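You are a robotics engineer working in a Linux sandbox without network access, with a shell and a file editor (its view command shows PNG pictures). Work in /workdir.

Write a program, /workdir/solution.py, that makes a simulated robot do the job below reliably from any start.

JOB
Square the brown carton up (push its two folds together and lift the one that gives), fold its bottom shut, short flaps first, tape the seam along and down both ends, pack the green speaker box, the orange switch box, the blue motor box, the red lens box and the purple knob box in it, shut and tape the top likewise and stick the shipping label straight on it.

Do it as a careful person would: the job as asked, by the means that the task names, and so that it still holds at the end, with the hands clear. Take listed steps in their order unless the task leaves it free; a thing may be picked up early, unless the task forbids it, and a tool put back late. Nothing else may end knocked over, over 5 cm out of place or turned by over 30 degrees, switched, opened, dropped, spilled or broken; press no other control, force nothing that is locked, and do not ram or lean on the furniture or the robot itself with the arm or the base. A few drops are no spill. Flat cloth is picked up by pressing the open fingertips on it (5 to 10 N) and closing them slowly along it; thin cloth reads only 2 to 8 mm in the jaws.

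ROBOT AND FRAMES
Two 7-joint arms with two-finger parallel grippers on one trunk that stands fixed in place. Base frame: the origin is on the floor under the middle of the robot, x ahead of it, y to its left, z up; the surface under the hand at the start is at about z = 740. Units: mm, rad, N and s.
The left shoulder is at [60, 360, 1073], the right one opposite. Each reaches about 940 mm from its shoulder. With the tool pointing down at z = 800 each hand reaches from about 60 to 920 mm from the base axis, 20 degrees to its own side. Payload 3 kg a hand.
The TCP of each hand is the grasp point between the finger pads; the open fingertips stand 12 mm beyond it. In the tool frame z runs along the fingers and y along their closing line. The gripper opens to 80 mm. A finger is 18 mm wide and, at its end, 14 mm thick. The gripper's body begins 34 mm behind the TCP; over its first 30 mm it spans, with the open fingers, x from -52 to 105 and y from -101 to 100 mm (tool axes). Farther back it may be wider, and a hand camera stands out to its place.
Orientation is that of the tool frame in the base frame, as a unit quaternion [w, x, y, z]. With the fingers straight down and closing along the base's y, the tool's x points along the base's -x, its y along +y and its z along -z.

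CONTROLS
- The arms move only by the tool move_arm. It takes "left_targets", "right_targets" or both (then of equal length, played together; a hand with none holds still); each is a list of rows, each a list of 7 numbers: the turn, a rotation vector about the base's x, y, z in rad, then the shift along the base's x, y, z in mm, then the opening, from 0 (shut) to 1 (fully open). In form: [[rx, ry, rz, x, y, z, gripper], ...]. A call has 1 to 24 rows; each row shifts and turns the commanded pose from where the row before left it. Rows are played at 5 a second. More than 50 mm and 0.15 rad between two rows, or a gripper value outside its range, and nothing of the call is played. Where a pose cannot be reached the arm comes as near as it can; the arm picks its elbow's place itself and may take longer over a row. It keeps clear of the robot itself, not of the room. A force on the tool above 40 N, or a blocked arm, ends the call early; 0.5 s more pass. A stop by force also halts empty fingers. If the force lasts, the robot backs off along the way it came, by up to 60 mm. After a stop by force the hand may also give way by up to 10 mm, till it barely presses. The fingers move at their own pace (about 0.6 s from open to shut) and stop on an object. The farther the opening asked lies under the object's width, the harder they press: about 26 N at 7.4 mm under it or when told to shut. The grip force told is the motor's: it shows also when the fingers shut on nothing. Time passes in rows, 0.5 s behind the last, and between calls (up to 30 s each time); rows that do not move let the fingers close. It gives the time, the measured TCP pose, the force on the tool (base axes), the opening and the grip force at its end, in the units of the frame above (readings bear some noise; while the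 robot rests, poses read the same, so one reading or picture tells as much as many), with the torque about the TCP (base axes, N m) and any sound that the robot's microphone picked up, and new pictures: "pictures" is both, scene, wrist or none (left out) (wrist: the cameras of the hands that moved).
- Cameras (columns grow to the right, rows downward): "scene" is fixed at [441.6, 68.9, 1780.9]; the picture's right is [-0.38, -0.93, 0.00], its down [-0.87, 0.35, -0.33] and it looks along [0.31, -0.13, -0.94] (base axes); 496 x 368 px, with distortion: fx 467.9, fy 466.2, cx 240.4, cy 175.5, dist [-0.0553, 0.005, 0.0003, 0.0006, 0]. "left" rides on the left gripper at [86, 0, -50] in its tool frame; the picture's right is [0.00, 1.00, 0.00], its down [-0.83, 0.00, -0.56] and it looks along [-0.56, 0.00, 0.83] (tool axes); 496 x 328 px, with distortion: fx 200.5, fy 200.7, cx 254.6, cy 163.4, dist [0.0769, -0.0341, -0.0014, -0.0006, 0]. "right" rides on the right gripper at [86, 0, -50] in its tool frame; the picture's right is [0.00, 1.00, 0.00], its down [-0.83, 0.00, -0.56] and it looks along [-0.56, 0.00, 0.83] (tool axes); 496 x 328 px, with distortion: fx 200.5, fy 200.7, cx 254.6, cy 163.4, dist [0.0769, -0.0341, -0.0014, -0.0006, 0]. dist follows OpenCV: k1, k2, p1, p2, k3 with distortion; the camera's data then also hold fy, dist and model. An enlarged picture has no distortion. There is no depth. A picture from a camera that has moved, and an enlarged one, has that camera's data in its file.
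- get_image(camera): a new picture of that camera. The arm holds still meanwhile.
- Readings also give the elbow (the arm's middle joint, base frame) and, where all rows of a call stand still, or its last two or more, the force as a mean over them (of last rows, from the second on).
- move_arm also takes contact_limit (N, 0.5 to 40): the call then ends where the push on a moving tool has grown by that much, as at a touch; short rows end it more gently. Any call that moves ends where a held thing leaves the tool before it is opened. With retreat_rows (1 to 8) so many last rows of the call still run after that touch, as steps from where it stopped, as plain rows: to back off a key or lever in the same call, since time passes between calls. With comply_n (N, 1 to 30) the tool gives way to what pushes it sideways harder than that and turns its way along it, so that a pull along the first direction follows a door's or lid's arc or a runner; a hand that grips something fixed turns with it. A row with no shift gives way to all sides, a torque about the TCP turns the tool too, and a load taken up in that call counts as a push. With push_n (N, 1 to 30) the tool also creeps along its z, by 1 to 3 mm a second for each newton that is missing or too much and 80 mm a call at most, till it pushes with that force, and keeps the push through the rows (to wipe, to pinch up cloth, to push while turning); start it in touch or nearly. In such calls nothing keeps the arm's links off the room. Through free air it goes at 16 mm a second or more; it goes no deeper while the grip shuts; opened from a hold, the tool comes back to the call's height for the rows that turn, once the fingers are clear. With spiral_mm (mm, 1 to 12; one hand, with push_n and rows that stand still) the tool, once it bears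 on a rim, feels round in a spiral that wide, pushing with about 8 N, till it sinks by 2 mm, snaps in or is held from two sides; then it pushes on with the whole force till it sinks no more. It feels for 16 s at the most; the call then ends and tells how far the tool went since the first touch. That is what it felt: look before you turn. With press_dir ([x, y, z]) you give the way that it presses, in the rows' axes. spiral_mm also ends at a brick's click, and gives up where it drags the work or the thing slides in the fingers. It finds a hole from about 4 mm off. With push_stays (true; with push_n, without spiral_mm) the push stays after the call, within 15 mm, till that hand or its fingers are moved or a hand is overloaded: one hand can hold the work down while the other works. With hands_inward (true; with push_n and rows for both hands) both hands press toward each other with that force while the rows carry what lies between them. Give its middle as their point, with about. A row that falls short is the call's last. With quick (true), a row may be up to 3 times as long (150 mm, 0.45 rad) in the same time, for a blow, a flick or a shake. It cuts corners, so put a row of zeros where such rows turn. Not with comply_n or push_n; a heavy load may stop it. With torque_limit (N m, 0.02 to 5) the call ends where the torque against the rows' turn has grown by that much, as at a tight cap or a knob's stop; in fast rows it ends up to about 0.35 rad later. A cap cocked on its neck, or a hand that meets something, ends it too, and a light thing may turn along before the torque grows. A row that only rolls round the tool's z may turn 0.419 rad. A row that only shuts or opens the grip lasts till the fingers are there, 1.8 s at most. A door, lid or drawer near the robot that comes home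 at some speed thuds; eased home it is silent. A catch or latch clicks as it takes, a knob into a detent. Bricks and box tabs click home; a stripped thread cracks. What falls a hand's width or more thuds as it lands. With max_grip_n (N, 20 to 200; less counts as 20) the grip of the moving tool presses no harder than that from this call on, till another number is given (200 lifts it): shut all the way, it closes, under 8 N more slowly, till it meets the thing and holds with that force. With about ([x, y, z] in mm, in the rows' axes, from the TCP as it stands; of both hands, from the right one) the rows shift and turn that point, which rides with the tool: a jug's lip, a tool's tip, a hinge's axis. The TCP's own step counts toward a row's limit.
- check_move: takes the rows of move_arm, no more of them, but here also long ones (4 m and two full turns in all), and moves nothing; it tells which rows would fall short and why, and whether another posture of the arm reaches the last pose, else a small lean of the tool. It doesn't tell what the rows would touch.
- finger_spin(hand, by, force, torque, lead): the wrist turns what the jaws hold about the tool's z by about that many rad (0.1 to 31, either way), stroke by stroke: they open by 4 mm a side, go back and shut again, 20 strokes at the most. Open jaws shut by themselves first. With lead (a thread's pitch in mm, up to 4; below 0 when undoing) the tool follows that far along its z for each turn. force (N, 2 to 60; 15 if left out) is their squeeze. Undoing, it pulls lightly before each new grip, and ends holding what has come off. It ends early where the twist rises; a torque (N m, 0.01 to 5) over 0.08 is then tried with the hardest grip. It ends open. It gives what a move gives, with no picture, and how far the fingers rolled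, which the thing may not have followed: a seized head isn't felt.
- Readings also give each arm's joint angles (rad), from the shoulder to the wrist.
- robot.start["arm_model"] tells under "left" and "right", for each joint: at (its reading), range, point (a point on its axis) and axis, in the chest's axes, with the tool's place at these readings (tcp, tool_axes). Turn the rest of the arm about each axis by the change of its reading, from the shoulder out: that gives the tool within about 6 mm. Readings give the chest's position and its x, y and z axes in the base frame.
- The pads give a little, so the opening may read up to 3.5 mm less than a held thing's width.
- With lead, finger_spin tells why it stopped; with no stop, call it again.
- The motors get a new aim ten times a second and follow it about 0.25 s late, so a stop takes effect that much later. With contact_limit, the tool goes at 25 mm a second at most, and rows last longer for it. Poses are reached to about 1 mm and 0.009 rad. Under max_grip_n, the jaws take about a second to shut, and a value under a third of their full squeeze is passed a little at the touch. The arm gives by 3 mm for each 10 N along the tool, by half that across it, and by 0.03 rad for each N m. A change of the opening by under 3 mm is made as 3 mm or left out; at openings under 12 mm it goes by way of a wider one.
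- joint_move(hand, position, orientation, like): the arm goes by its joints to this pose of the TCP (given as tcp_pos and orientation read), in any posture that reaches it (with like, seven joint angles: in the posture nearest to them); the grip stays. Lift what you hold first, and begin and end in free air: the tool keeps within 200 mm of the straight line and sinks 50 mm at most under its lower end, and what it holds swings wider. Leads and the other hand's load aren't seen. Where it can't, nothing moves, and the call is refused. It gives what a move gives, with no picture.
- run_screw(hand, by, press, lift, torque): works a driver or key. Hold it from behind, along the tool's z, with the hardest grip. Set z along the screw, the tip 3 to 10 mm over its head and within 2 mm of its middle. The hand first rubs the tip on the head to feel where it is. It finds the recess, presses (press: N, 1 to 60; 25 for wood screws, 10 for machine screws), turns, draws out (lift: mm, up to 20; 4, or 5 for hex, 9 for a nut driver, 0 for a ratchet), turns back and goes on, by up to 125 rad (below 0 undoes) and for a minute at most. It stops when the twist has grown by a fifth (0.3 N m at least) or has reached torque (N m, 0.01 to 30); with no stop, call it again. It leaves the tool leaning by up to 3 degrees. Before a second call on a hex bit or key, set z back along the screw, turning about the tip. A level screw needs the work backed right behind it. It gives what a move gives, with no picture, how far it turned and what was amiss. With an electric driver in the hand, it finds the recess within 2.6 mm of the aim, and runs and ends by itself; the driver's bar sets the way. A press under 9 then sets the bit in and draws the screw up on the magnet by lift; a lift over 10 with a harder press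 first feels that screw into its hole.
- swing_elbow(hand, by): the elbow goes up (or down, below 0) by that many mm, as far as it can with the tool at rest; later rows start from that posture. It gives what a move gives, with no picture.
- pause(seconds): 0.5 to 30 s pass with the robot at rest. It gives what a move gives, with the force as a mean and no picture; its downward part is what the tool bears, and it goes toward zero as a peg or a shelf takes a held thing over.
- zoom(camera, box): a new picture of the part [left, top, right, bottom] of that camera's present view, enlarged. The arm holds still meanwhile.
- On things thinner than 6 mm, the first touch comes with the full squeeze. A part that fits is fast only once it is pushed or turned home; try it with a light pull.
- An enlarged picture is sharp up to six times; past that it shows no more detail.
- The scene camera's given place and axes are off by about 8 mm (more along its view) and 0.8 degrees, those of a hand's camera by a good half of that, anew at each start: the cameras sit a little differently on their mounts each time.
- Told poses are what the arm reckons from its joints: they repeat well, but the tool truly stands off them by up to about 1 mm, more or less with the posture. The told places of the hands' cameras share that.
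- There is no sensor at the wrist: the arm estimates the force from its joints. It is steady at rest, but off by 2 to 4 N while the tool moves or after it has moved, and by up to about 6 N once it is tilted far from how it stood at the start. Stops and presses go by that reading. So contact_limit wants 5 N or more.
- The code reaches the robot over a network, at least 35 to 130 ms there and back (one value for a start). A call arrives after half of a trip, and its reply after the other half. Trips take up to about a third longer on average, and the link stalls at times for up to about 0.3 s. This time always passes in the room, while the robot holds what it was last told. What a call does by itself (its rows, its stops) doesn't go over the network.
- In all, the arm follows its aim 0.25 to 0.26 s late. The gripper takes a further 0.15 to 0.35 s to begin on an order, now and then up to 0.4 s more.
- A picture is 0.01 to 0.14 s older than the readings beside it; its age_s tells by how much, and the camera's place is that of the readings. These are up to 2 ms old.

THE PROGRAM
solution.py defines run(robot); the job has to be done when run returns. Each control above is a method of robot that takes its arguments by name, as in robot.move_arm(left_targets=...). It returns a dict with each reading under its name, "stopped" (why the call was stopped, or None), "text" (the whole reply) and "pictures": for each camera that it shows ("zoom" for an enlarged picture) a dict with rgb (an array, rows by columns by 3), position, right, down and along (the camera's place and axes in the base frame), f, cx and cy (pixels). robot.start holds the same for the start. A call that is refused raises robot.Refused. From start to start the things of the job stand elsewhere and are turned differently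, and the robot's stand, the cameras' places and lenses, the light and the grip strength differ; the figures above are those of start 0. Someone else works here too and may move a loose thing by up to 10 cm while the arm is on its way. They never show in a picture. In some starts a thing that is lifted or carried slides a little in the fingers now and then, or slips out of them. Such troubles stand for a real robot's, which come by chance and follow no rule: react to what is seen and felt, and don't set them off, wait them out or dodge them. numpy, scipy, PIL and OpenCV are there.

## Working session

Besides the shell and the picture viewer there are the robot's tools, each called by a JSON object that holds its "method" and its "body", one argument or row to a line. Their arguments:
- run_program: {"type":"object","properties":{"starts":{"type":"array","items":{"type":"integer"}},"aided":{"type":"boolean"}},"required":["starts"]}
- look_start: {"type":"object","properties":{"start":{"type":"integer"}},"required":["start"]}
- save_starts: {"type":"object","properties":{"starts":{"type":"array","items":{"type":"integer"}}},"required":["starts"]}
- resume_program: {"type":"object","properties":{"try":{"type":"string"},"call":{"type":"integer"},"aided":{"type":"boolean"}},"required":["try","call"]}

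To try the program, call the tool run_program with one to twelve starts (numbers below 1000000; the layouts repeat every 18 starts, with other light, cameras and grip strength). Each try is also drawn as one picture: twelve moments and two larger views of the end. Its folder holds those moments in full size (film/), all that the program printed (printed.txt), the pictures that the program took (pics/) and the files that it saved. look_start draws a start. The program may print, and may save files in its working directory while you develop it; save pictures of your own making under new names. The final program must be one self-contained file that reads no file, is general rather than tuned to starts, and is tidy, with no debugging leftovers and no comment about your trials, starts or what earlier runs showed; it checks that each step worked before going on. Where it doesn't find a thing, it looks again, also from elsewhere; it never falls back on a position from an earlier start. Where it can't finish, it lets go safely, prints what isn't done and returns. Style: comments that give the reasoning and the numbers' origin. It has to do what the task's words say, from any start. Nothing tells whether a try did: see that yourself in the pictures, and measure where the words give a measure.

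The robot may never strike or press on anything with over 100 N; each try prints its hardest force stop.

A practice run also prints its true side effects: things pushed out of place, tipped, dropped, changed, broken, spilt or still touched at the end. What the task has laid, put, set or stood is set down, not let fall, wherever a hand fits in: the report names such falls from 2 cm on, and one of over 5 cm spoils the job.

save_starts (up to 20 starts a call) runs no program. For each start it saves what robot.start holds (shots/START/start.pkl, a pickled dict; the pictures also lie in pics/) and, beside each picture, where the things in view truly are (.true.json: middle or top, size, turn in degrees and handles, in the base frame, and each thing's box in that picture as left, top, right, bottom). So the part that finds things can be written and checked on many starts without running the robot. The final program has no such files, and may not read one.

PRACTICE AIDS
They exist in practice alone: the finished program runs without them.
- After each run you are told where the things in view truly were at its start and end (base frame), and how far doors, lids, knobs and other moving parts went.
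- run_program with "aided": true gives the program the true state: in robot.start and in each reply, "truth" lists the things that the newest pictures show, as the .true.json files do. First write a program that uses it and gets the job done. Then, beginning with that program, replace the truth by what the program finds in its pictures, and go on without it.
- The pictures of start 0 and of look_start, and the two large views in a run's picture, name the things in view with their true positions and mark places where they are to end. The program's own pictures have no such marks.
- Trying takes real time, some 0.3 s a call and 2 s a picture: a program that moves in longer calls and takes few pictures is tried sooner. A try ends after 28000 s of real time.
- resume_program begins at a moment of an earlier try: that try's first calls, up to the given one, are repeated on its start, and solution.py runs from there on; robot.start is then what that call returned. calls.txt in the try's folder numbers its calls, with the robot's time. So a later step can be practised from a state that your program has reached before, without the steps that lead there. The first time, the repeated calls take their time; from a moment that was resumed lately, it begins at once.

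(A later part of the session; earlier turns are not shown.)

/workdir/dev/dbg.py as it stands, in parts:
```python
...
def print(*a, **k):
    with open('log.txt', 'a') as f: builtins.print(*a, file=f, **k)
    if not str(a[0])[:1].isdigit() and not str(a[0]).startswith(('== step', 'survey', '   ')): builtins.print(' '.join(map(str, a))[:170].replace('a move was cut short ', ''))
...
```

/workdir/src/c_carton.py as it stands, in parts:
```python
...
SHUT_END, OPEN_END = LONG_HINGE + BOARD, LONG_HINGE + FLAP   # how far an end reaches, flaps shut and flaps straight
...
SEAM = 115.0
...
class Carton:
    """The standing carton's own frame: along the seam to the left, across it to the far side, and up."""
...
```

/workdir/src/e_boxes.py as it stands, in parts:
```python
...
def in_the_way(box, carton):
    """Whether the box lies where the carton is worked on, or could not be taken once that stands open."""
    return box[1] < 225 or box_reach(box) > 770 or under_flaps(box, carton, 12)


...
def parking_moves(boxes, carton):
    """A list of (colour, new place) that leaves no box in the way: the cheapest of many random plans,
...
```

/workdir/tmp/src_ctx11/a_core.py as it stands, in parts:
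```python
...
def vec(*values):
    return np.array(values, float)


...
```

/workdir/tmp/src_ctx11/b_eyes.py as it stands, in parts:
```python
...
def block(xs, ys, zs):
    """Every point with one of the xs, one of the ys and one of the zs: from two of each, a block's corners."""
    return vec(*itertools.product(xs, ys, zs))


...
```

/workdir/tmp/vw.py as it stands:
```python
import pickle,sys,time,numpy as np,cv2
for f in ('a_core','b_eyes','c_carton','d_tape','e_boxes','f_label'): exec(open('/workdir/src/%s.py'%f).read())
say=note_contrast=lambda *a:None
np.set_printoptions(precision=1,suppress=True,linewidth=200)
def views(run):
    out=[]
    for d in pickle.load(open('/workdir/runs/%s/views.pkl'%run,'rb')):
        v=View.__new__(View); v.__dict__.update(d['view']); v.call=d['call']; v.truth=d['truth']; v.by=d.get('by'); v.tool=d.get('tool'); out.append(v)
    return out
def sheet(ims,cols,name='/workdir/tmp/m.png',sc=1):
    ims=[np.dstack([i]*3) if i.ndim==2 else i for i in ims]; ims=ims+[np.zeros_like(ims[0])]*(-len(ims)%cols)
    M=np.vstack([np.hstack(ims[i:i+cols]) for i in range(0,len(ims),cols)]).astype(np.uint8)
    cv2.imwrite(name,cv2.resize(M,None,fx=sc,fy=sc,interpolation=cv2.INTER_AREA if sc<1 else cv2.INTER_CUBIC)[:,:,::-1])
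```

```bash
cd /workdir && cat > tmp/r2.py <<'E'
exec(open('/workdir/tmp/vw.py').read())
V=views('079_start4030')
c=[v.call for v in V]
print(c[-45:])
E
python3 tmp/r2.py; cat src/a_core.py
```

```text
[516, 522, 533, 536, 552, 553, 560, 563, 573, 583, 586, 601, 602, 609, 612, 620, 630, 640, 643, 656, 657, 664, 667, 677, 687, 697, 700, 705, 725, 726, 733, 736, 746, 756, 759, 764, 784, 785, 792, 795, 798, 803, 823, 824, 831]
"""Make up the carton, tape its bottom, pack the five boxes, tape its top and label it.

Things are found by the hands' cameras: the outline of a thing's known shape is laid on the edge of
its colour in the pictures. Every step ends with a new look, and is done again from what that look
shows if it did not work. Job.steps lists the steps.

Lengths are in mm and angles in degrees, but joint angles in rad. The sizes of hand and arm are those
of the robot's description, the sizes of the things are their own measures, and the fingers' ways are
worked out from both. The arm gives by about 1 mm for 2 N, so a press is an aim that many mm into the card.
A list of joint angles is a posture from which the moves that follow stay inside the joints' ranges.
"""
import itertools

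import cv2
import numpy as np
from scipy.ndimage import map_coordinates
from scipy.optimize import least_squares
from scipy.spatial.transform import Rotation

EX, EY, EZ = np.eye(3)
HANDS = ("left", "right")
SIDE = {"left": 1, "right": -1}
SHOULDER = {hand: np.array([60.0, 360.0 * SIDE[hand], 1073.0]) for hand in HANDS}
TABLE = 740.0   # the height of the surface under the hands
HOME_JOINTS = 0.1, 0.2, 0.05, 1.85, 0, 1.1, 0.25   # elbow up, fingers down, the wrist in the middle of its range


class Trouble(Exception):
    """Something did not go as planned."""


# ---------------------------------------------------------------- geometry

def vec(*values):
    return np.array(values, float)


def level(point, z=0):
    """The point moved plumb to a height."""
    return vec(point[0], point[1], z)


def unit(v):
    return np.asarray(v, float) / np.linalg.norm(v)


def sind(deg):
    return np.sin(np.radians(deg))


def cosd(deg):
    return np.cos(np.radians(deg))


def heading(deg):
    """Level unit vector, so many degrees to the left of straight ahead."""
    return vec(cosd(deg), sind(deg), 0)


def bearing_of(v):
    return np.degrees(np.arctan2(v[1], v[0]))


def wrap(deg, period=360):
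    """The same angle, as near to zero as it can be."""
    return (deg + period / 2) % period - period / 2


def turn(axis, deg):
    return Rotation.from_rotvec(unit(axis) * np.radians(deg)).as_matrix()


def tool(along, camera_side):
    """Tool axes with the fingers along one direction and the camera toward another."""
    z = unit(along)
    x = unit(camera_side - z * np.dot(camera_side, z))
    return np.column_stack([x, np.cross(z, x), z])


def upright(camera_side, pitch=0):
    """Fingers down, then swung toward the camera's side by pitch degrees."""
    return tool(-EZ * cosd(pitch) + camera_side * sind(pitch),
                camera_side * cosd(pitch) + EZ * sind(pitch))


def placed(point, axes, part, grip=None):
    """The waypoint that puts a part of the tool (given in tool axes) on a point."""
    return point - axes @ part, axes, grip


def wrist_from_shoulder(hand, point, axes):
    """The wrist lies 207 mm up the tool; the stretched arm takes it about 780 mm from the shoulder."""
    return point - axes[:, 2] * 207 - SHOULDER[hand]


def within_span(hand, point, axes):
    """The point, drawn level toward the shoulder as far as it takes to leave the arm 30 mm to spare."""
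    arm = wrist_from_shoulder(hand, point, axes)
    return point - unit(level(arm)) * max(0, np.linalg.norm(arm[:2]) - np.sqrt(750 ** 2 - arm[2] ** 2))


def both(pose, *stops):
    """Waypoints for both hands from one rule, pose(hand, *stop)."""
    return {hand: [pose(hand, *stop) for stop in stops] for hand in HANDS}


# ---------------------------------------------------------------- the arms

class Arms:
    """Moves both hands through waypoints (position, axes, opening) and keeps the readings."""

    def __init__(self, robot):
        self.robot = robot
        self.reading = robot.start
        self.sounds = ""
        self.aim = {}
        self.grip = {}
        for hand in HANDS:
            self.grip[hand] = min(1.0, self.width(hand) / 80)
            self.aim[hand] = (self.position(hand), self.axes(hand))

    def call(self, control, **arguments):
        try:
            reply = getattr(self.robot, control)(**arguments)
        except self.robot.Refused as refusal:
            raise Trouble("the robot refused: %s" % refusal)
        return self.note(reply)

    def note(self, reply):
        if "left_tcp_pos" in reply:
            self.reading = reply
        self.sounds += "".join(line for line in reply["text"].split("\n") if line.startswith("heard"))
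        return reply

    def position(self, hand):
        return vec(*self.reading[hand + "_tcp_pos"])

    def axes(self, hand):
        w, x, y, z = self.reading[hand + "_orientation"]
        return Rotation.from_quat([x, y, z, w]).as_matrix()

    def force(self, hand):
        return vec(*(self.reading.get(hand + "_mean force") or self.reading[hand + "_contact_force"]))

    def width(self, hand):
        return self.reading[hand + "_grip_width"]

    def holds(self, hand, least):
        """Whether the jaws are shut on something at least that thick."""
        return self.grip[hand] == 0 and self.width(hand) > least

    def move(self, left=None, right=None, step=45, swing=0.14, may_stop=False, **options):
        """Play waypoints, both hands in step. None in a waypoint keeps what was.
        step (mm) and swing (rad) are the most for one row of 0.2 s; the robot allows 50 and 0.15, and 24 rows a call.
        Returns False if a touch or the arm's reach ended the move, where that is allowed."""
        ways = {hand: way for hand, way in zip(HANDS, (left, right)) if way}
        rows = {hand: [] for hand in ways}
        for k in range(max(map(len, ways.values()))):
            legs = {}
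            for hand, way in ways.items():
                point, axes, grip = (tuple(way[k]) + (None,))[:3] if k < len(way) else (None,) * 3
                old_point, old_axes = self.aim[hand]
                point = old_point if point is None else point
                axes = old_axes if axes is None else axes
                if grip is not None:
                    self.grip[hand] = grip
                legs[hand] = np.r_[Rotation.from_matrix(axes @ old_axes.T).as_rotvec(), point - old_point]
                self.aim[hand] = (point, axes)
            count = max(1, *(int(np.ceil(max(np.linalg.norm(leg[:3]) / swing, np.linalg.norm(leg[3:]) / step)))
                             for leg in legs.values()))
            for hand, leg in legs.items():
                rows[hand] += [(leg / count).tolist() + [float(self.grip[hand])]] * count
        for first in range(0, len(rows[hand]), 24):
            targets = {hand + "_targets": rows[hand][first:first + 24] for hand in rows}
            if not self.went_through(self.call("move_arm", pictures="none", **targets, **options), ways, may_stop):
                return False
        return True

    def went_through(self, reply, hands, may_stop=False):
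        """Whether a move ran to its end. If not, the next one begins where the hands truly are."""
        if not reply["stopped"] and "out of reach" not in reply["text"]:
            return True
        for hand in hands:
            self.aim[hand] = (self.position(hand), self.axes(hand))
        if not may_stop:
            raise Trouble("a move was cut short (%s)" % (reply["stopped"] or "out of reach"))
        return False

    def one(self, hand, *way, **options):
        return self.move(**{hand: way}, **options)

    def shift(self, hand, by, grip=None, **options):
        return self.one(hand, (self.aim[hand][0] + by, None, grip), **options)

    def set_grip(self, hand, grip):
        """Two more rows at rest give the fingers their 0.6 s."""
        self.one(hand, (None, None, grip), (None, None), (None, None))

    def rest(self, seconds=0.5):
        self.call("pause", seconds=seconds)

    def posture(self, hand, point, axes, joints, may_stop=False):
        """Go by the joints into a known posture: the elbow drifts in straight moves.
        A great change that is refused, as the hand would dip on the way, is made in thirds."""
        x, y, z, w = Rotation.from_matrix(axes).as_quat().tolist()
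        first = vec(*self.reading[hand + "_joint angles"])
        for parts in ((1,), (0.33, 0.67, 1)):
            try:
                for part in parts:
                    reply = self.robot.joint_move(hand=hand, position=point.tolist(), orientation=[w, x, y, z],
                                                  like=(first + (joints - first) * part).tolist())
                    self.aim[hand] = (point, axes)
                    if not self.went_through(self.note(reply), [hand], may_stop):
                        return False
                return True
            except self.robot.Refused:
                continue
        if not may_stop:
            raise Trouble("the %s arm finds no way" % hand)
        return False

    def rise(self, hand, height, grip=None):
        """Go up to a height, if the hand is not above it already."""
        point, axes = self.aim[hand]
        if point[2] < height - 1:
            self.one(hand, (within_span(hand, level(point, height), axes), axes), may_stop=True)
        if grip not in (None, self.grip[hand]):
            self.one(hand, (None, None, grip))

    def home(self, *hands):
        """Raise the hands, unwind their wrists and bring them to the robot's sides, elbows up."""
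        for hand in hands:
            self.rise(hand, 1000)
            point, axes = self.aim[hand]
            place = vec(670, 300 * SIDE[hand], 1060)
            roll = np.degrees(self.reading[hand + "_joint angles"][6] - HOME_JOINTS[6]) * SIDE[hand]
            self.one(hand, *[(point + (place - point) * part, axes @ turn(EZ, roll * part)) for part in (0.33, 0.67, 1)],
                     (place, upright(-EX)), may_stop=True)
            self.posture(hand, place, upright(-EX), HOME_JOINTS, may_stop=True)

    def draw_back(self):
        """Set down what is held, take the hands out along their fingers and bring them home.
        Boxes and the gun are over 15 mm thick and card over 1.5 mm; the label stays in the jaws."""
        for hand in HANDS:
            if self.holds(hand, 15):
                self.one(hand, (level(self.aim[hand][0], TABLE + 30), None), step=10, contact_limit=10, may_stop=True)
            if self.holds(hand, 1.5):
                self.set_grip(hand, min(1.0, (self.width(hand) + 16) / 80))
            if self.aim[hand][0][2] < 1000:
                self.shift(hand, self.aim[hand][1][:, 2] * -50 + EZ * 10, step=12, may_stop=True)
        for hand in HANDS:
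            self.rise(hand, 1000)
        # The hand that is further over on its own side makes way for the other.
        self.home(*sorted(HANDS, key=lambda hand: -SIDE[hand] * self.aim[hand][0][1]))
```

```bash
cd /workdir && sed -n '/^687 search/,$p' runs/079_start4030/log.txt | cut -c1-210 | head -60; cat > tmp/r2.py <<'E'
exec(open('/workdir/tmp/vw.py').read())
V=views('079_start4030')
sheet([v.rgb for v in V if v.call in (560,563,609,612,640,643,664,697,700,705,733,831)],3)
E
python3 tmp/r2.py
```

```text
687 search L [ 2.5 -1.4 -1.6] R [-0.7  0.1  0.6]  blue box (array([700.3, 199.2,   9.7,  75. ,  50. ,  34. ]), 0.9818181818181818)
687 blue L [ 2.5 -1.4 -1.6] R [-0.7  0.1  0.6]  [700.3 199.2   9.7] None [12.9 48.3  0. ]
   ! 690 stopped in row 6 (left hand): the force on the tool changed by as much as was asked; the commanded pose now li []
      left [694.9 179.9 787.5] F [ 2.9  0.2 -0.2] T [ 0.1  0.3 -0.1] q -0.2 0.83 0.49 1.74 -0.29 0.68 -1.45
      right [ 609.5 -326.2 1080.5] F [-1.   0.2  0.7] T [ 0.2 -0.3 -0.1] q -0.02 -0.01 -0.0 2.07 0.35 1.09 -1.68
691 dragging L [-2.9  1.5 12.3] R [-1.   0.1  0.7] 
   ! 692 stopped in row 6 (left hand): the force on the tool changed by as much as was asked; the commanded pose now li []
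      left [700.3 192.9 787.6] F [ 1.7 -0.2 -1.6] T [ 0.   0.2 -0.1] q -0.22 0.83 0.49 1.73 -0.29 0.69 -1.48
      right [ 609.6 -326.  1080.5] F [-0.8  0.9  1.1] T [ 0.  -0.3 -0.1] q -0.02 -0.01 -0.0 2.07 0.35 1.09 -1.68
692 dragged L [ 1.7 -0.2 -1.6] R [-0.8  0.9  1.1] 
697 search L [ 3.  -1.7 -0.6] R [-0.9 -0.6  0.1]  blue box (array([706.2, 211.8,  10. ,  75. ,  50. ,  34. ]), 1.0)
697 blue L [ 3.  -1.7 -0.6] R [-0.9 -0.6  0.1]  [706.2 211.8  10. ] None [17.5 30.3  0. ]
705 glance L [ 0.1  0.4 -1.4] R [-1.   0.5  1.5]  [634.7 -35.  110.5 -71.3 -61.7 -83.  -51.8] 0.93 
   ! 707 stopped in row 11 (left hand): the force on the tool changed by as much as was asked; the commanded pose now l []
      left [651.4 -25.5 807.2] F [ 2.  -0.8 -0.9] T [0.1 0.2 0.1] q 0.25 0.84 0.44 1.65 -1.06 0.73 -1.43
      right [ 609.6 -326.1 1080.6] F [-1.   0.6  1.3] T [ 0.1 -0.3 -0.1] q -0.02 -0.01 -0.0 2.07 0.35 1.09 -1.68
707 down L [ 2.  -0.8 -0.9] R [-1.   0.6  1.3]  [651.4 -25.5 807.2] 49.9
Drawing back: something in the carton is in the box's way
726 see L [ 2.3 -0.7 -0.5] R [-1.4 -0.4  0.6]  0 [634.1 -34.6 111.  -72.8 -63.4 -82.8 -51.1] 0.98 
733 packed L [ 1.1 -0.5 -0.6] R [-1.9 -0.3 -0.5]  blue False None
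736 search L [ 3.2 -0.8 -1.5] R [-1.1  0.3  1.1]  blue box (array([705.1, 213.6,  10.3,  75. ,  50. ,  34. ]), 1.0)
736 blue L [ 3.2 -0.8 -1.5] R [-1.1  0.3  1.1]  [705.1 213.6  10.3] None [17.5 30.3  0. ]
   ! 739 stopped in row 6 (left hand): the force on the tool changed by as much as was asked; the commanded pose now li []
      left [695.2 195.9 787.5] F [ 2.5 -1.5 -1.1] T [ 0.2  0.3 -0.2] q -0.26 0.85 0.53 1.71 -0.34 0.75 -1.7
      right [ 608.3 -331.2 1080.6] F [-2.3  0.   0.4] T [ 0.1 -0.5 -0.2] q -0.02 -0.01 -0.02 2.07 0.35 1.09 -1.69
740 dragging L [-3.1 -0.2 11.8] R [-2.3 -0.1  0.4] 
   ! 741 stopped in row 5 (left hand): the force on the tool passed its limit at 40 N (the readings are from after the  []
      left [701.2 204.1 787.5] F [ 3.1 -2.2  1.3] T [ 0.1  0.4 -0.1] q -0.26 0.86 0.53 1.69 -0.34 0.77 -1.72
      right [ 608.3 -331.1 1080.6] F [-1.8 -1.   1.4] T [ 0.2 -0.4 -0.1] q -0.02 -0.01 -0.02 2.07 0.35 1.09 -1.69
741 dragged L [ 3.1 -2.2  1.3] R [-1.8 -1.   1.4] 
746 search L [ 2.5 -0.5 -0.3] R [-2.  -0.4  0.8]  blue box (array([710.4, 223.6,  19.6,  75. ,  50. ,  34. ]), 1.0)
746 blue L [ 2.5 -0.5 -0.3] R [-2.  -0.4  0.8]  [710.4 223.6  19.6] None [10.  17.3  0. ]
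   ! 749 stopped in row 6 (left hand): the force on the tool changed by as much as was asked; the commanded pose now li []
      left [700.5 205.9 787.5] F [ 2.9 -0.6 -0.9] T [ 0.1  0.4 -0.1] q -0.26 0.85 0.53 1.7 -0.33 0.76 -1.73
      right [ 608.3 -331.2 1080.6] F [-0.8 -1.1  1.3] T [-0.1 -0.3 -0.1] q -0.02 -0.01 -0.02 2.07 0.35 1.09 -1.69
750 dragging L [-2.5  0.4 11.9] R [-0.8 -1.1  1.2] 
751 dragged L [-2.6 -6.5 11.4] R [-1.3 -0.7  1.1] 
756 search L [ 2.3 -0.8 -1.4] R [-3.3  0.4  0.3]  blue box (array([720.2, 237.8,  19.4,  75. ,  50. ,  34. ]), 1.0)
756 blue L [ 2.3 -0.8 -1.4] R [-3.3  0.4  0.3]  [720.2 237.8  19.4] None [0. 0. 0.]
764 glance L [ 1.4  0.5 -1.7] R [-0.2  0.8  0.1]  [634.6 -35.  110.7 -71.7 -61.7 -83.  -51.6] 0.94 
   ! 766 stopped in row 11 (left hand): the force on the tool changed by as much as was asked; the commanded pose now l []
      left [650.7 -28.8 807.4] F [ 0.1 -0.5 -0.9] T [-0.   0.1 -0. ] q 0.25 0.84 0.43 1.64 -1.06 0.73 -1.43
      right [ 608.2 -331.5 1080.5] F [-1.5  0.4  0. ] T [-0.  -0.2 -0.2] q -0.02 -0.01 -0.02 2.07 0.35 1.09 -1.69
766 down L [ 0.1 -0.5 -0.9] R [-1.5  0.4  0. ]  [650.7 -28.8 807.4] 49.9
Drawing back: something in the carton is in the box's way
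785 see L [ 2.6 -1.7 -0.6] R [-0.2 -0.3 -0.9]  0 [634.3 -34.5 111.  -73.1 -63.7 -83.2 -51.2] 0.95 
792 packed L [-0.2 -0.4 -1.6] R [-0.4  0.4 -0.1]  blue False None
795 search L [ 2.7 -1.7  0. ] R [0.3 0.3 1.1]  blue box (array([719.9, 238.2,  19.3,  75. ,  50. ,  34. ]), 1.0)
795 blue L [ 2.7 -1.7  0. ] R [0.3 0.3 1.1]  [719.9 238.2  19.3] None [0. 0. 0.]
803 glance L [ 0.5 -0.5 -1.7] R [-0.1  0.3 -0.2]  [634.8 -35.1 110.6 -71.6 -61.6 -82.7 -51.3] 0.93 
   ! 805 stopped in row 12 (left hand): the force on the tool changed by as much as was asked; the commanded pose now l []
      left [650.5 -28.  807.8] F [0.8 0.7 0.3] T [ 0.   0.2 -0.2] q 0.24 0.84 0.45 1.64 -1.08 0.74 -1.43
      right [ 608.5 -329.8 1080.9] F [-0.4 -0.8  1.3] T [-0.1 -0.2 -0.1] q -0.01 -0.01 -0.03 2.08 0.35 1.08 -1.69
805 down L [0.8 0.7 0.3] R [-0.4 -0.8  1.3]  [650.5 -28.  807.8] 49.9
Drawing back: something in the carton is in the box's way
824 see L [ 3.  -0.4 -1.3] R [-1.1 -0.1 -0.6]  0 [634.3 -34.4 111.  -73.2 -63.4 -83.2 -51. ] 0.98 
831 packed L [ 0.8 -0.4 -1.5] R [ 1.  -0.6 -1. ]  blue False None
TROUBLE 831 Trouble('the blue box could not be packed') [('pack', 1707), ('pack_box', 1701), ('must', 1561)]
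```

View /workdir/tmp/m.png

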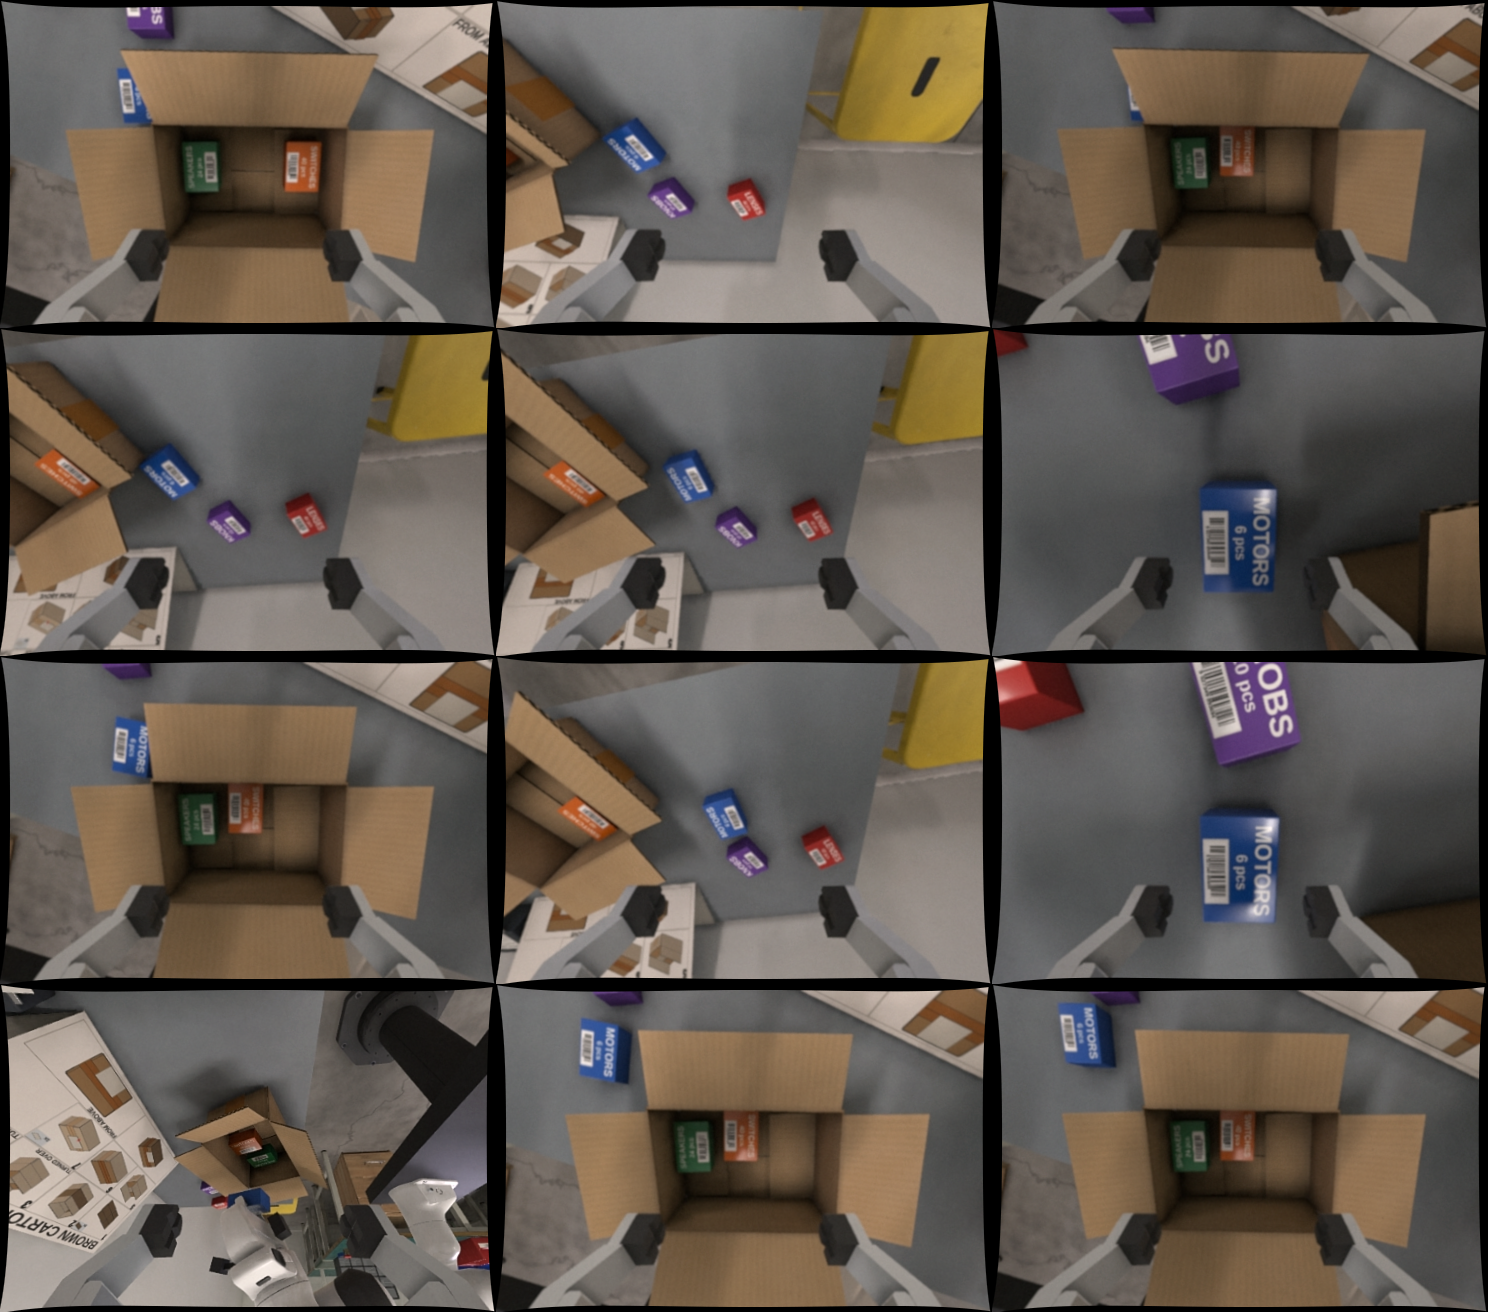

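```bash
cd /workdir && cp -r src tmp/src_ctx12; cat dev/x.sh; sed -n 1,60p dev/x.py; cat tmp/ed.py
```

```text
#!/bin/bash
cd /workdir; dev/mk.sh src/a_core.py src/b_eyes.py src/c_carton.py src/d_tape.py src/e_boxes.py src/f_label.py src/g_job.py dev/dbg.py ${1:-dev/x.py}


def drag2(arms, axes, edge, first, press, way):
    def pose(up):
        return placed(first + EZ * up, axes, vec(edge, 0, 12), 0.15)
    arms.one("left", (within_span("left", *pose(120)[:2]), axes, 0.15), pose(20), pose(6))
    free = arms.force('left')
    if not arms.one("left", pose(-7), step=2.5, contact_limit=8, may_stop=True):
        z0 = arms.position('left')[2]; out = []
        arms.shift("left", EZ * -press, step=2.5); out.append(arms.force('left') - free)
        for k in range(2):
            ok = arms.shift("left", way / 2, step=5, may_stop=True, contact_limit=22); out.append(np.r_[arms.force('left') - free])
            if not ok: break
        print('1 free', free, *out, J(arms, 'left'))
    arms.rise("left", 950)

def run(robot):
    job = Job(robot); EYES.append(job.eyes); job.survey(); arms = job.arms; arms.home(*HANDS)
    def go(way, press, lean):
        box = job.look_for_box('green').copy(); way = vec(*way, 0)
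        over_box(arms, box)
        out = camera_side(box, bearing_of(way)); sign = -np.sign(out @ way)
        drag2(arms, upright(out, lean * sign), -9 * sign, level(box, BOX_TOP) - unit(way) * 14, press, way)
        new = job.look_for_box('green')
        print('2 press', press, 'lean', lean * sign, 'box', box, 'way', way[:2], 'got', (new - box)[:2], wrap(new[2] - box[2], 180))
    go((-100, 0), 6, 25)
    for press, lean in ((6, 10), (5, 18)):
        go((0, 70), press, lean); go((0, -70), press, lean); go((60, 0), press, lean); go((-50, 50), press, lean); go((40, -40), press, lean); go((-50, -10), press, lean)
    print('end')
def sub(f,a,b,n=1):
    f='/workdir/'+f; s=open(f).read(); assert s.count(a)==n,(f,a[:80],s.count(a)); open(f,'w').write(s.replace(a,b))
def between(f,a,b,new):
    "replace from the start of a up to (not including) b"
    f='/workdir/'+f; s=open(f).read(); assert s.count(a)==1,(f,a,s.count(a)); i=s.index(a); j=s.index(b,i+len(a)) if b else len(s); open(f,'w').write(s[:i]+new+s[j:])
```

```bash
cd /workdir && cat dev/dbg.py | head -150; cat dev/b.sh; cat src/h_run.py
```

```text
# ---- dev only
import pickle, os, traceback
np.set_printoptions(precision=1, suppress=True, linewidth=200)
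EYES = []; TRUTH = {}; SHOTS = []; CALLS = [0]; VERBOSE = False
import builtins
def print(*a, **k):
    with open('log.txt', 'a') as f: builtins.print(*a, file=f, **k)
    if not str(a[0])[:1].isdigit() and not str(a[0]).startswith(('== step', 'survey', '   ')): builtins.print(' '.join(map(str, a))[:170].replace('a move was cut short ', ''))
_note = Arms.note
def note(self, reply):
    CALLS[0] += 1
    for t in reply.get('truth') or []: TRUTH[t['name']] = t
    if 'out of reach' in reply['text'] or reply.get('stopped'):
        print('   !', CALLS[0], (reply.get('stopped') or '')[:110], [l[l.find('row'):][:100] for l in reply['text'].split('\n') if 'out of reach' in l])
        for h in HANDS: print('     ', h, vec(*reply[h + '_tcp_pos']), 'F', vec(*reply[h + '_contact_force']), 'T', np.round(reply[h + '_torque'], 2), 'q', *np.round(reply[h + '_joint angles'], 2))
    return _note(self, reply)
Arms.note = note
_init = Arms.__init__
def init(self, robot):
    _init(self, robot)
    for t in robot.start.get('truth') or []: TRUTH[t['name']] = t
    for h in HANDS:
        if robot.start[h + '_finger_force'] > 5: self.grip[h] = 0.0
Arms.__init__ = init
def angles():
    out = []
    for n, t in TRUTH.items():
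        if 'now' in t and ('wall' not in n or 'left' in n): out.append(''.join(w[0] for w in n.replace('brown carton ', '').replace('back', 'Back').split()) + '=%d' % t['now'])
    c = TRUTH.get('brown carton')
    return ' '.join(sorted(out)) + (' | %s %s yaw %s' % (true_centre(), vec(*c['centre'][:2]), c['yaw']) if c else '')
def true_centre():
    a, b = TRUTH.get('brown carton'), TRUTH.get('brown carton back wall')
    return (vec(*a['centre']) + vec(*b['centre'])) / 2 if a and b else None
def peek(arms, cam='scene'):
    return arms.note(arms.robot.get_image(camera=cam))['pictures'][cam]
def peeked(arms):
    if TRUTH and VERBOSE: peek(arms); return angles()
    return ''
def J(arms, h): return np.array2string(np.array(arms.reading[h + '_joint angles']), precision=2)
def proj(pic, P):
    d = np.asarray(P, float) - pic['position']; z = d @ pic['along']; x = d @ pic['right'] / z; y = d @ pic['down'] / z
    k = pic.get('dist', np.zeros(5)); r2 = x * x + y * y; s = 1 + k[0] * r2 + k[1] * r2 * r2
    return np.stack([pic['f'] * x * s + pic['cx'], pic.get('fy', pic['f']) * y * s + pic['cy']], -1)
def zoom(arms, P, size, cam='scene'):
    pic = peek(arms, cam); c = proj(pic, P); H, W = pic['rgb'].shape[:2]
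    hh = size * H / W; l = min(max(c[0] - size / 2, 0), W - size); t = min(max(c[1] - hh / 2, 0), H - hh)
    arms.note(arms.robot.zoom(camera=cam, box=[int(l), int(t), int(l + size), int(t + hh)]))
def say(arms, tag, *more):
    print(CALLS[0], tag, 'L', arms.force('left'), 'R', arms.force('right'), arms.sounds, *more); arms.sounds = ''
def piv(arms):
    if not TRUTH: return ''
    peek(arms, 'right'); g = TRUTH['red tape gun']; M = GUN_HOLD @ arms.axes('right').T
    c = M @ (vec(*g['centre']) - arms.position('right')); h = M @ (vec(*g['handles'][0]) - arms.position('right')); d = c - h
    return 'piv %.1f h %s' % (np.degrees(np.arctan2(d[1], d[0])) - 10.3, h)
def gun_truth():
    g = TRUTH.get('red tape gun'); return g and vec(*g['handles'][0][:2], g['yaw'])
def box_truth(colour):
    for n, t in TRUTH.items():
        if n.startswith(colour) and n.endswith('box'): return vec(*t['centre'], t['yaw'], t['tilt'])
def check(tag, job):
    print(tag, 'label', job.label, TRUTH.get('shipping label', {}).get('centre'), 'gun', job.gun, gun_truth(), 'flat', job.flat, job.boxes)
def lab(arms, cam='scene'):
    if not TRUTH: return ''
    if cam in HANDS: EYES[0].view(cam)
    elif cam: peek(arms, cam)
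    t = TRUTH.get('shipping label'); return t and vec(*t['centre'], t['yaw'], t['tilt'])
_view = Eyes.view
def view(self, hand):
    v = _view(self, hand); SHOTS.append(dict(call=CALLS[0], view=dict(v.__dict__), truth=dict(TRUTH), tool=(self.arms.position(hand), self.arms.axes(hand)), by=[f.name for f in traceback.extract_stack()[-5:-1]])); return v
Eyes.view = view
def note_contrast(c): print(CALLS[0], 'tape', (c * 100).astype(int))
def drive(robot, first=0, last=99, state=None):
    job = Job(robot); states = {}; EYES.append(job.eyes)
    if state:
        old = pickle.load(open('/workdir/runs/%s/states.pkl' % state, 'rb'))[first] if isinstance(state, str) else state
        for k, v in old.items():
            if k == 'errors': job.eyes.errors = v
            elif k == 'gains': job.eyes.gains = v
            elif k == 'calls': CALLS[0] = v
            elif k == 'aim': job.arms.aim = v
            elif k == 'grip': job.arms.grip = v
            elif k == 'carton': job.carton = v and Carton(*v)
            else: setattr(job, k, v)
    try:
        for k, (_, step) in list(enumerate(job.steps()))[first:last]:
            c = job.carton
            states[k] = pickle.loads(pickle.dumps(dict({n: v for n, v in job.__dict__.items() if n not in ('arms', 'eyes', 'views')}, errors=job.eyes.errors, gains=job.eyes.gains, calls=CALLS[0],
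                aim=job.arms.aim, grip=job.arms.grip, carton=c and (c.centre, c.seam, c.foot, c.flaps))))
            print('== step', k, 'from call', CALLS[0], 't', job.arms.reading['t']); step()
    except Exception as e:
        print('TROUBLE', CALLS[0], repr(e)[:160], [(f.name, f.lineno) for f in traceback.extract_tb(e.__traceback__)][1:4])
    else:
        print('DONE', job.flaws, angles(), lab(job.arms, None))
        if last > 11: job.arms.draw_back(); job.arms.move(**{hand: [(None, None, 1.0)] for hand in HANDS})
    finally:
        pickle.dump(states, open('states.pkl', 'wb')); pickle.dump(SHOTS, open('views.pkl', 'wb'))
    return job

def true_fallen(g=None):
    g = g or TRUTH.get('red tape gun')
    if not g: return None
    h = vec(*g['handles'][0]); d = vec(*g['centre']) - h; best = None
    P = np.vstack([HANDLE, ROLL, disc(GUN_ROLLER, 12.5, (-26, 26)), block((70, 150), (-40, 30), (-29,))])
    for r in (1, 45, 89, 135, 179, -135, -89, -45):
        def f(v):
            R = gun_frame(*v)
            return np.r_[R @ vec(95, 17.2, 0) - d, np.degrees(np.arccos(np.clip(R[2, 2], -1, 1))) - g['tilt'], wrap(v[0] - g['yaw']) * 0.3, ((P @ R.T)[:, 2].min() + h[2] - TABLE) * 0.2]
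        o = least_squares(f, [g['yaw'], 0, r])
        if best is None or o.cost < best.cost: best = o
    return np.r_[h, wrap(best.x)]
def hang(arms):
    if not TRUTH: return ''
    peek(arms); g = TRUTH['red tape gun']; return vec(*g['centre']) - vec(*g['handles'][0]), g['tilt'], arms.width('right')
#!/bin/bash
# b.sh "args of drive" -> dev build of solution.py
cd /workdir; printf '\n\ndef run(robot):\n    drive(robot, %s)\n' "$1" > tmp/run.py
dev/mk.sh src/a_core.py src/b_eyes.py src/c_carton.py src/d_tape.py src/e_boxes.py src/f_label.py src/g_job.py dev/dbg.py ${2} tmp/run.py


def run(robot):
    job = Job(robot)
    steps = job.steps()
    try:
        while steps:
            steps[0][1]()
            del steps[0]
    except Exception as trouble:   # whatever it is, the hands have to come away safely
        print("Cannot go on:", trouble)
        print("Not done:", ", ".join(name for name, _ in steps))
    for flaw in job.flaws:
        print("Not as it should be:", flaw)
    try:
        job.arms.draw_back()
        job.arms.move(**{hand: [(None, None, 1.0)] for hand in HANDS})
    except Trouble as trouble:
        print("The hands could not be brought home:", trouble)
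```

```bash
cd /workdir && cat > tmp/r3.py <<'E'
exec(open('/workdir/tmp/vw.py').read())
c=Carton(vec(660,-5,0),SEAM,SHUT_END)
B=dict(green=vec(626,378,25),blue=vec(726,368,25),red=vec(815,379,25),purple=vec(782.9,287.9,24.5),orange=vec(976.7,-170.4,-302))
for o in (B['orange'],vec(837,278,8)):
    B['orange']=o
    print({k:in_the_way(b,c) for k,b in B.items()})
    t=time.time()
    try: print(parking_moves(B,c))
    except Trouble as e: print(e)
    print(time.time()-t)
P=[p for p in block(range(815,620,-10),np.arange(379,220,-10),(25,)) if not in_the_way(p,c)]
for y in np.arange(379,220,-10): print(y,[int(p[0]) for p in P if p[1]==y])
E
python3 tmp/r3.py; grep -h -A8 "(left hand): the held thing left" runs/07[469]_*/log.txt | grep -E "^ +left|packed|search" | cut -c1-150 | sed -E 's/L \[[^]]*\] R \[[^]]*\]//; s/F \[.*//' | head -80
```

```text
{'green': np.False_, 'blue': np.False_, 'red': np.False_, 'purple': np.False_, 'orange': np.True_}
there is no room to put the boxes aside
2.8961098194122314
{'green': np.False_, 'blue': np.False_, 'red': np.False_, 'purple': np.False_, 'orange': np.False_}
there is no room to put the boxes aside
0.5368163585662842
379 [815, 805, 795, 785, 775, 765, 755, 745, 735, 725, 715, 705, 695, 685, 675, 665, 655, 645, 635, 625]
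369 [815, 805, 795, 785, 775, 765, 755, 745, 735, 725, 715, 705, 695, 685, 675, 665, 655, 645, 635, 625]
359 [815, 805, 795, 785, 775, 765, 755, 745, 735, 725, 715, 705, 695, 685, 675, 665, 655, 645, 635, 625]
349 [815, 805, 795, 785, 775, 765, 755, 745, 735, 725, 715, 705, 695, 685, 675, 665, 655, 645, 635, 625]
339 [815, 805, 795, 785, 775, 765, 755, 745, 735, 725, 715, 705, 695, 685, 675, 665, 655, 645, 635, 625]
329 [815, 805, 795, 785, 775, 765, 755, 745, 735, 725, 715, 705, 695, 685, 675, 665, 655, 645, 635, 625]
319 [815, 805, 795, 785, 775, 765, 755, 745, 735, 725, 715, 705, 695, 685, 635, 625]
309 [815, 805, 795, 785, 775, 765, 755, 745, 735, 725, 715, 705, 695, 685]
299 [815, 805, 795, 785, 775, 765, 755, 745, 735, 725, 715, 705, 695]
289 [815, 805, 795, 785, 765, 745, 735, 725, 715, 705, 695]
279 [815, 805, 795, 785, 725, 715, 705]
269 [815, 805, 795, 705]
259 [815, 805, 795]
249 [815, 805]
239 [815, 805]
229 [815]
      left [805.2 378.7 814.7] 
      left [805.5 378.6 789.3] 
165 search   blue box (array([803.9, 377.2,  27.1,  75. ,  50. ,  34. ]), 1.0)
180 search   red box (array([624.5, 257.5, -54.5,  75. ,  50. ,  34. ]), 1.0)
195 search   green box (array([612.1, 173.9,  88.8,  75. ,  50. ,  34. ]), 1.0)
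      left [696.3 378.  909.3] 
532 packed   blue False None
535 search   blue box (array([697.3, 376.3,  22.5,  75. ,  50. ,  34. ]), 1.0)
      left [697.1 376.7 898.1] 
563 packed   blue False None
566 search   blue box (array([698.1, 374.8,  22.1,  75. ,  50. ,  34. ]), 1.0)
580 packed   blue True None
584 search   red box (array([734.4, 296.5,  25.1,  75. ,  50. ,  34. ]), 1.0)
      left [628.2 313.4 947.4] 
579 packed   red False None
582 search   red box (array([618.4, 324.4,  18.9,  75. ,  50. ,  34. ]), 1.0)
596 packed   red True None
600 search   purple box (array([697. , 377.2,  25. ,  75. ,  50. ,  34. ]), 1.0)
      left [734.6 153.1 950.5] 
543 packed   green False None
546 search   green box (array([769.1, 193.3,  29.7,  75. ,  50. ,  34. ]), 1.0)
      left [755.7 180.  788. ] 
      left [680.4 336.5 829.2] 
      left [680.2 336.6 788.8] 
94 search   red box (array([676.3, 328.3,   9.4,  75. ,  50. ,  34. ]), 1.0)
109 search   green box (array([761. ,  54.6, -66.7,  75. ,  50. ,  34. ]), 1.0)
      left [690.3 137.2 950.5] 
560 packed   blue False None
563 search   blue box (array([694.9, 193.5,  26.5,  75. ,  50. ,  34. ]), 1.0)
      left [698.9 173.4 792.4] 
      left [693.1  79.8 950.1] 
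609 packed   blue False None
612 search   blue box (array([692.7, 154.5,  24.1,  75. ,  50. ,  34. ]), 1.0)
620 search   blue box (array([692.8, 154.1,  23.4,  75. ,  50. ,  34. ]), 1.0)
      left [694.2 134.1 792. ] 
```

```bash
cd /workdir && cat > tmp/r4.py <<'E'
import glob,re,collections,sys,numpy as np
D=collections.defaultdict(list)
for f in sorted(sum([glob.glob('/workdir/runs/%s_start*/log.txt'%r) for r in sys.argv[1:]],[])):
    step=0
    for l in open(f):
        if l.startswith('== step'): step=int(l.split()[2])
        m=re.match(r'(\d+) see L .*?R \[.*?\].*? (\d) \[(.*?)\] (.*)',l)
        if m:
            s=[float(x) for x in m[4].split() if re.fullmatch(r'[01]\.\d\d',x)][int(m[2])]
            D[step].append((s,f.split('/')[3],m[1],m[3]))
for k in sorted(D):
    a=sorted(D[k]); print(k,len(a),np.percentile([x[0] for x in a],[0,2,10,50]).round(2))
    for x in [x for x in a if '4017' not in x[1]][:3]: print('    ',x)
E
python3 tmp/r4.py 074 076 079
```

```text
2 123 [0.66 0.68 0.76 0.85]
     (0.66, '076_start3021', '111', '673.1  43.  -90. ')
     (0.66, '076_start3021', '87', '709.7 -37.6 -87.3')
     (0.68, '076_start3021', '142', '673.4 -98.3  -0.3   1. ')
3 35 [0.81 0.82 0.82 0.88]
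     (0.81, '076_start3006', '195', '659.9  -2.8 115.1  -6.9   3.3   0.4   0.9')
     (0.82, '076_start3012', '154', '632.4  -2.3 115.6  -2.5   0.2   0.6  -0.1')
     (0.82, '076_start3015', '183', '660.1  -0.1 115.5   0.1  -1.6   1.2  -0.4')
4 72 [0.78 0.83 0.87 0.92]
     (0.78, '076_start3021', '175', '659.6  -1.2 114.2  43.6  97.5   0.    1.3')
     (0.82, '076_start3006', '206', '661.2  -4.  112.9  59.   88.   -0.4   0.6')
     (0.84, '076_start3021', '187', '660.7   1.1 114.2  81.6  81.1  52.9  54.7')
5 186 [0.73 0.8  0.85 0.9 ]
     (0.73, '076_start3006', '322', '625.8  22.3  95.   56.4  74.6  53.8  57.1')
     (0.8, '074_start2026', '319', '659.2  -5.8 -64.   50.9  60.2  89.9  88. ')
     (0.8, '076_start3021', '285', '667.5 -10.8  53.5  61.1  85.3  95.   90.5')
6 105 [0.75 0.86 0.89 0.92]
     (0.75, '076_start3021', '426', '690.  -12.    2.3   3.2')
     (0.85, '076_start3021', '411', '661.8  -7.6  92.2  80.9  95.2  87.1  86.6')
     (0.86, '074_start2025', '431', '659.5  -6.  115.3   0.7   0.1  -0.5   1.1')
7 35 [0.81 0.85 0.89 0.92]
     (0.81, '076_start3021', '458', '667.3  -4.3 115.7 -67.6 -71.5 -56.6 -56.1')
     (0.87, '076_start3017', '480', '663.2  -4.5 115.8 -66.7 -64.8 -57.9 -53.6')
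     (0.89, '074_start2018', '420', '662.2  -5.6 115.4 -63.5 -64.5 -54.4 -53.5')
8 45 [0.84 0.86 0.9  0.93]
     (0.84, '076_start3021', '571', '666.8  -4.4 115.7 -67.5 -71.6 -52.8 -55.9')
     (0.86, '076_start3017', '593', '663.1  -4.6 116.2 -67.3 -64.8 -58.2 -54.4')
     (0.87, '074_start2026', '572', '661.9  -1.6 115.8 -65.4 -63.1 -54.1 -52.1')
9 70 [0.72 0.75 0.88 0.94]
     (0.73, '076_start3021', '584', '668.4  -6.5 115.3  72.9  95.1 -48.8 -57.1')
     (0.83, '076_start3017', '606', '663.1  -4.  116.3  95.   68.5 -57.3 -54.8')
     (0.86, '074_start2020', '590', '662.6  -4.1 115.4 -41.3  95.  -54.9 -51.4')
10 180 [0.75 0.77 0.9  0.94]
     (0.8, '076_start3021', '730', '661.3  -7.2 -66.9 107.3  92.5  95.   84.8')
     (0.81, '076_start3021', '688', '665.2  -7.7 115.7  90.   95.   91.3  55.8')
     (0.84, '076_start3021', '816', '661.5  -7.7 113.2  82.6  82.9  89.4  87.8')
11 33 [0.75 0.79 0.84 0.89]
     (0.75, '076_start3021', '861', '661.1  -7.3 113.3  73.6  58.8  89.   89. ')
     (0.82, '074_start2023', '819', '655.4  -5.5 114.3  63.2  74.7  83.9  83.2')
     (0.82, '076_start3017', '870', '660.3  -7.1 113.3  78.   90.   85.3  84.5')
```

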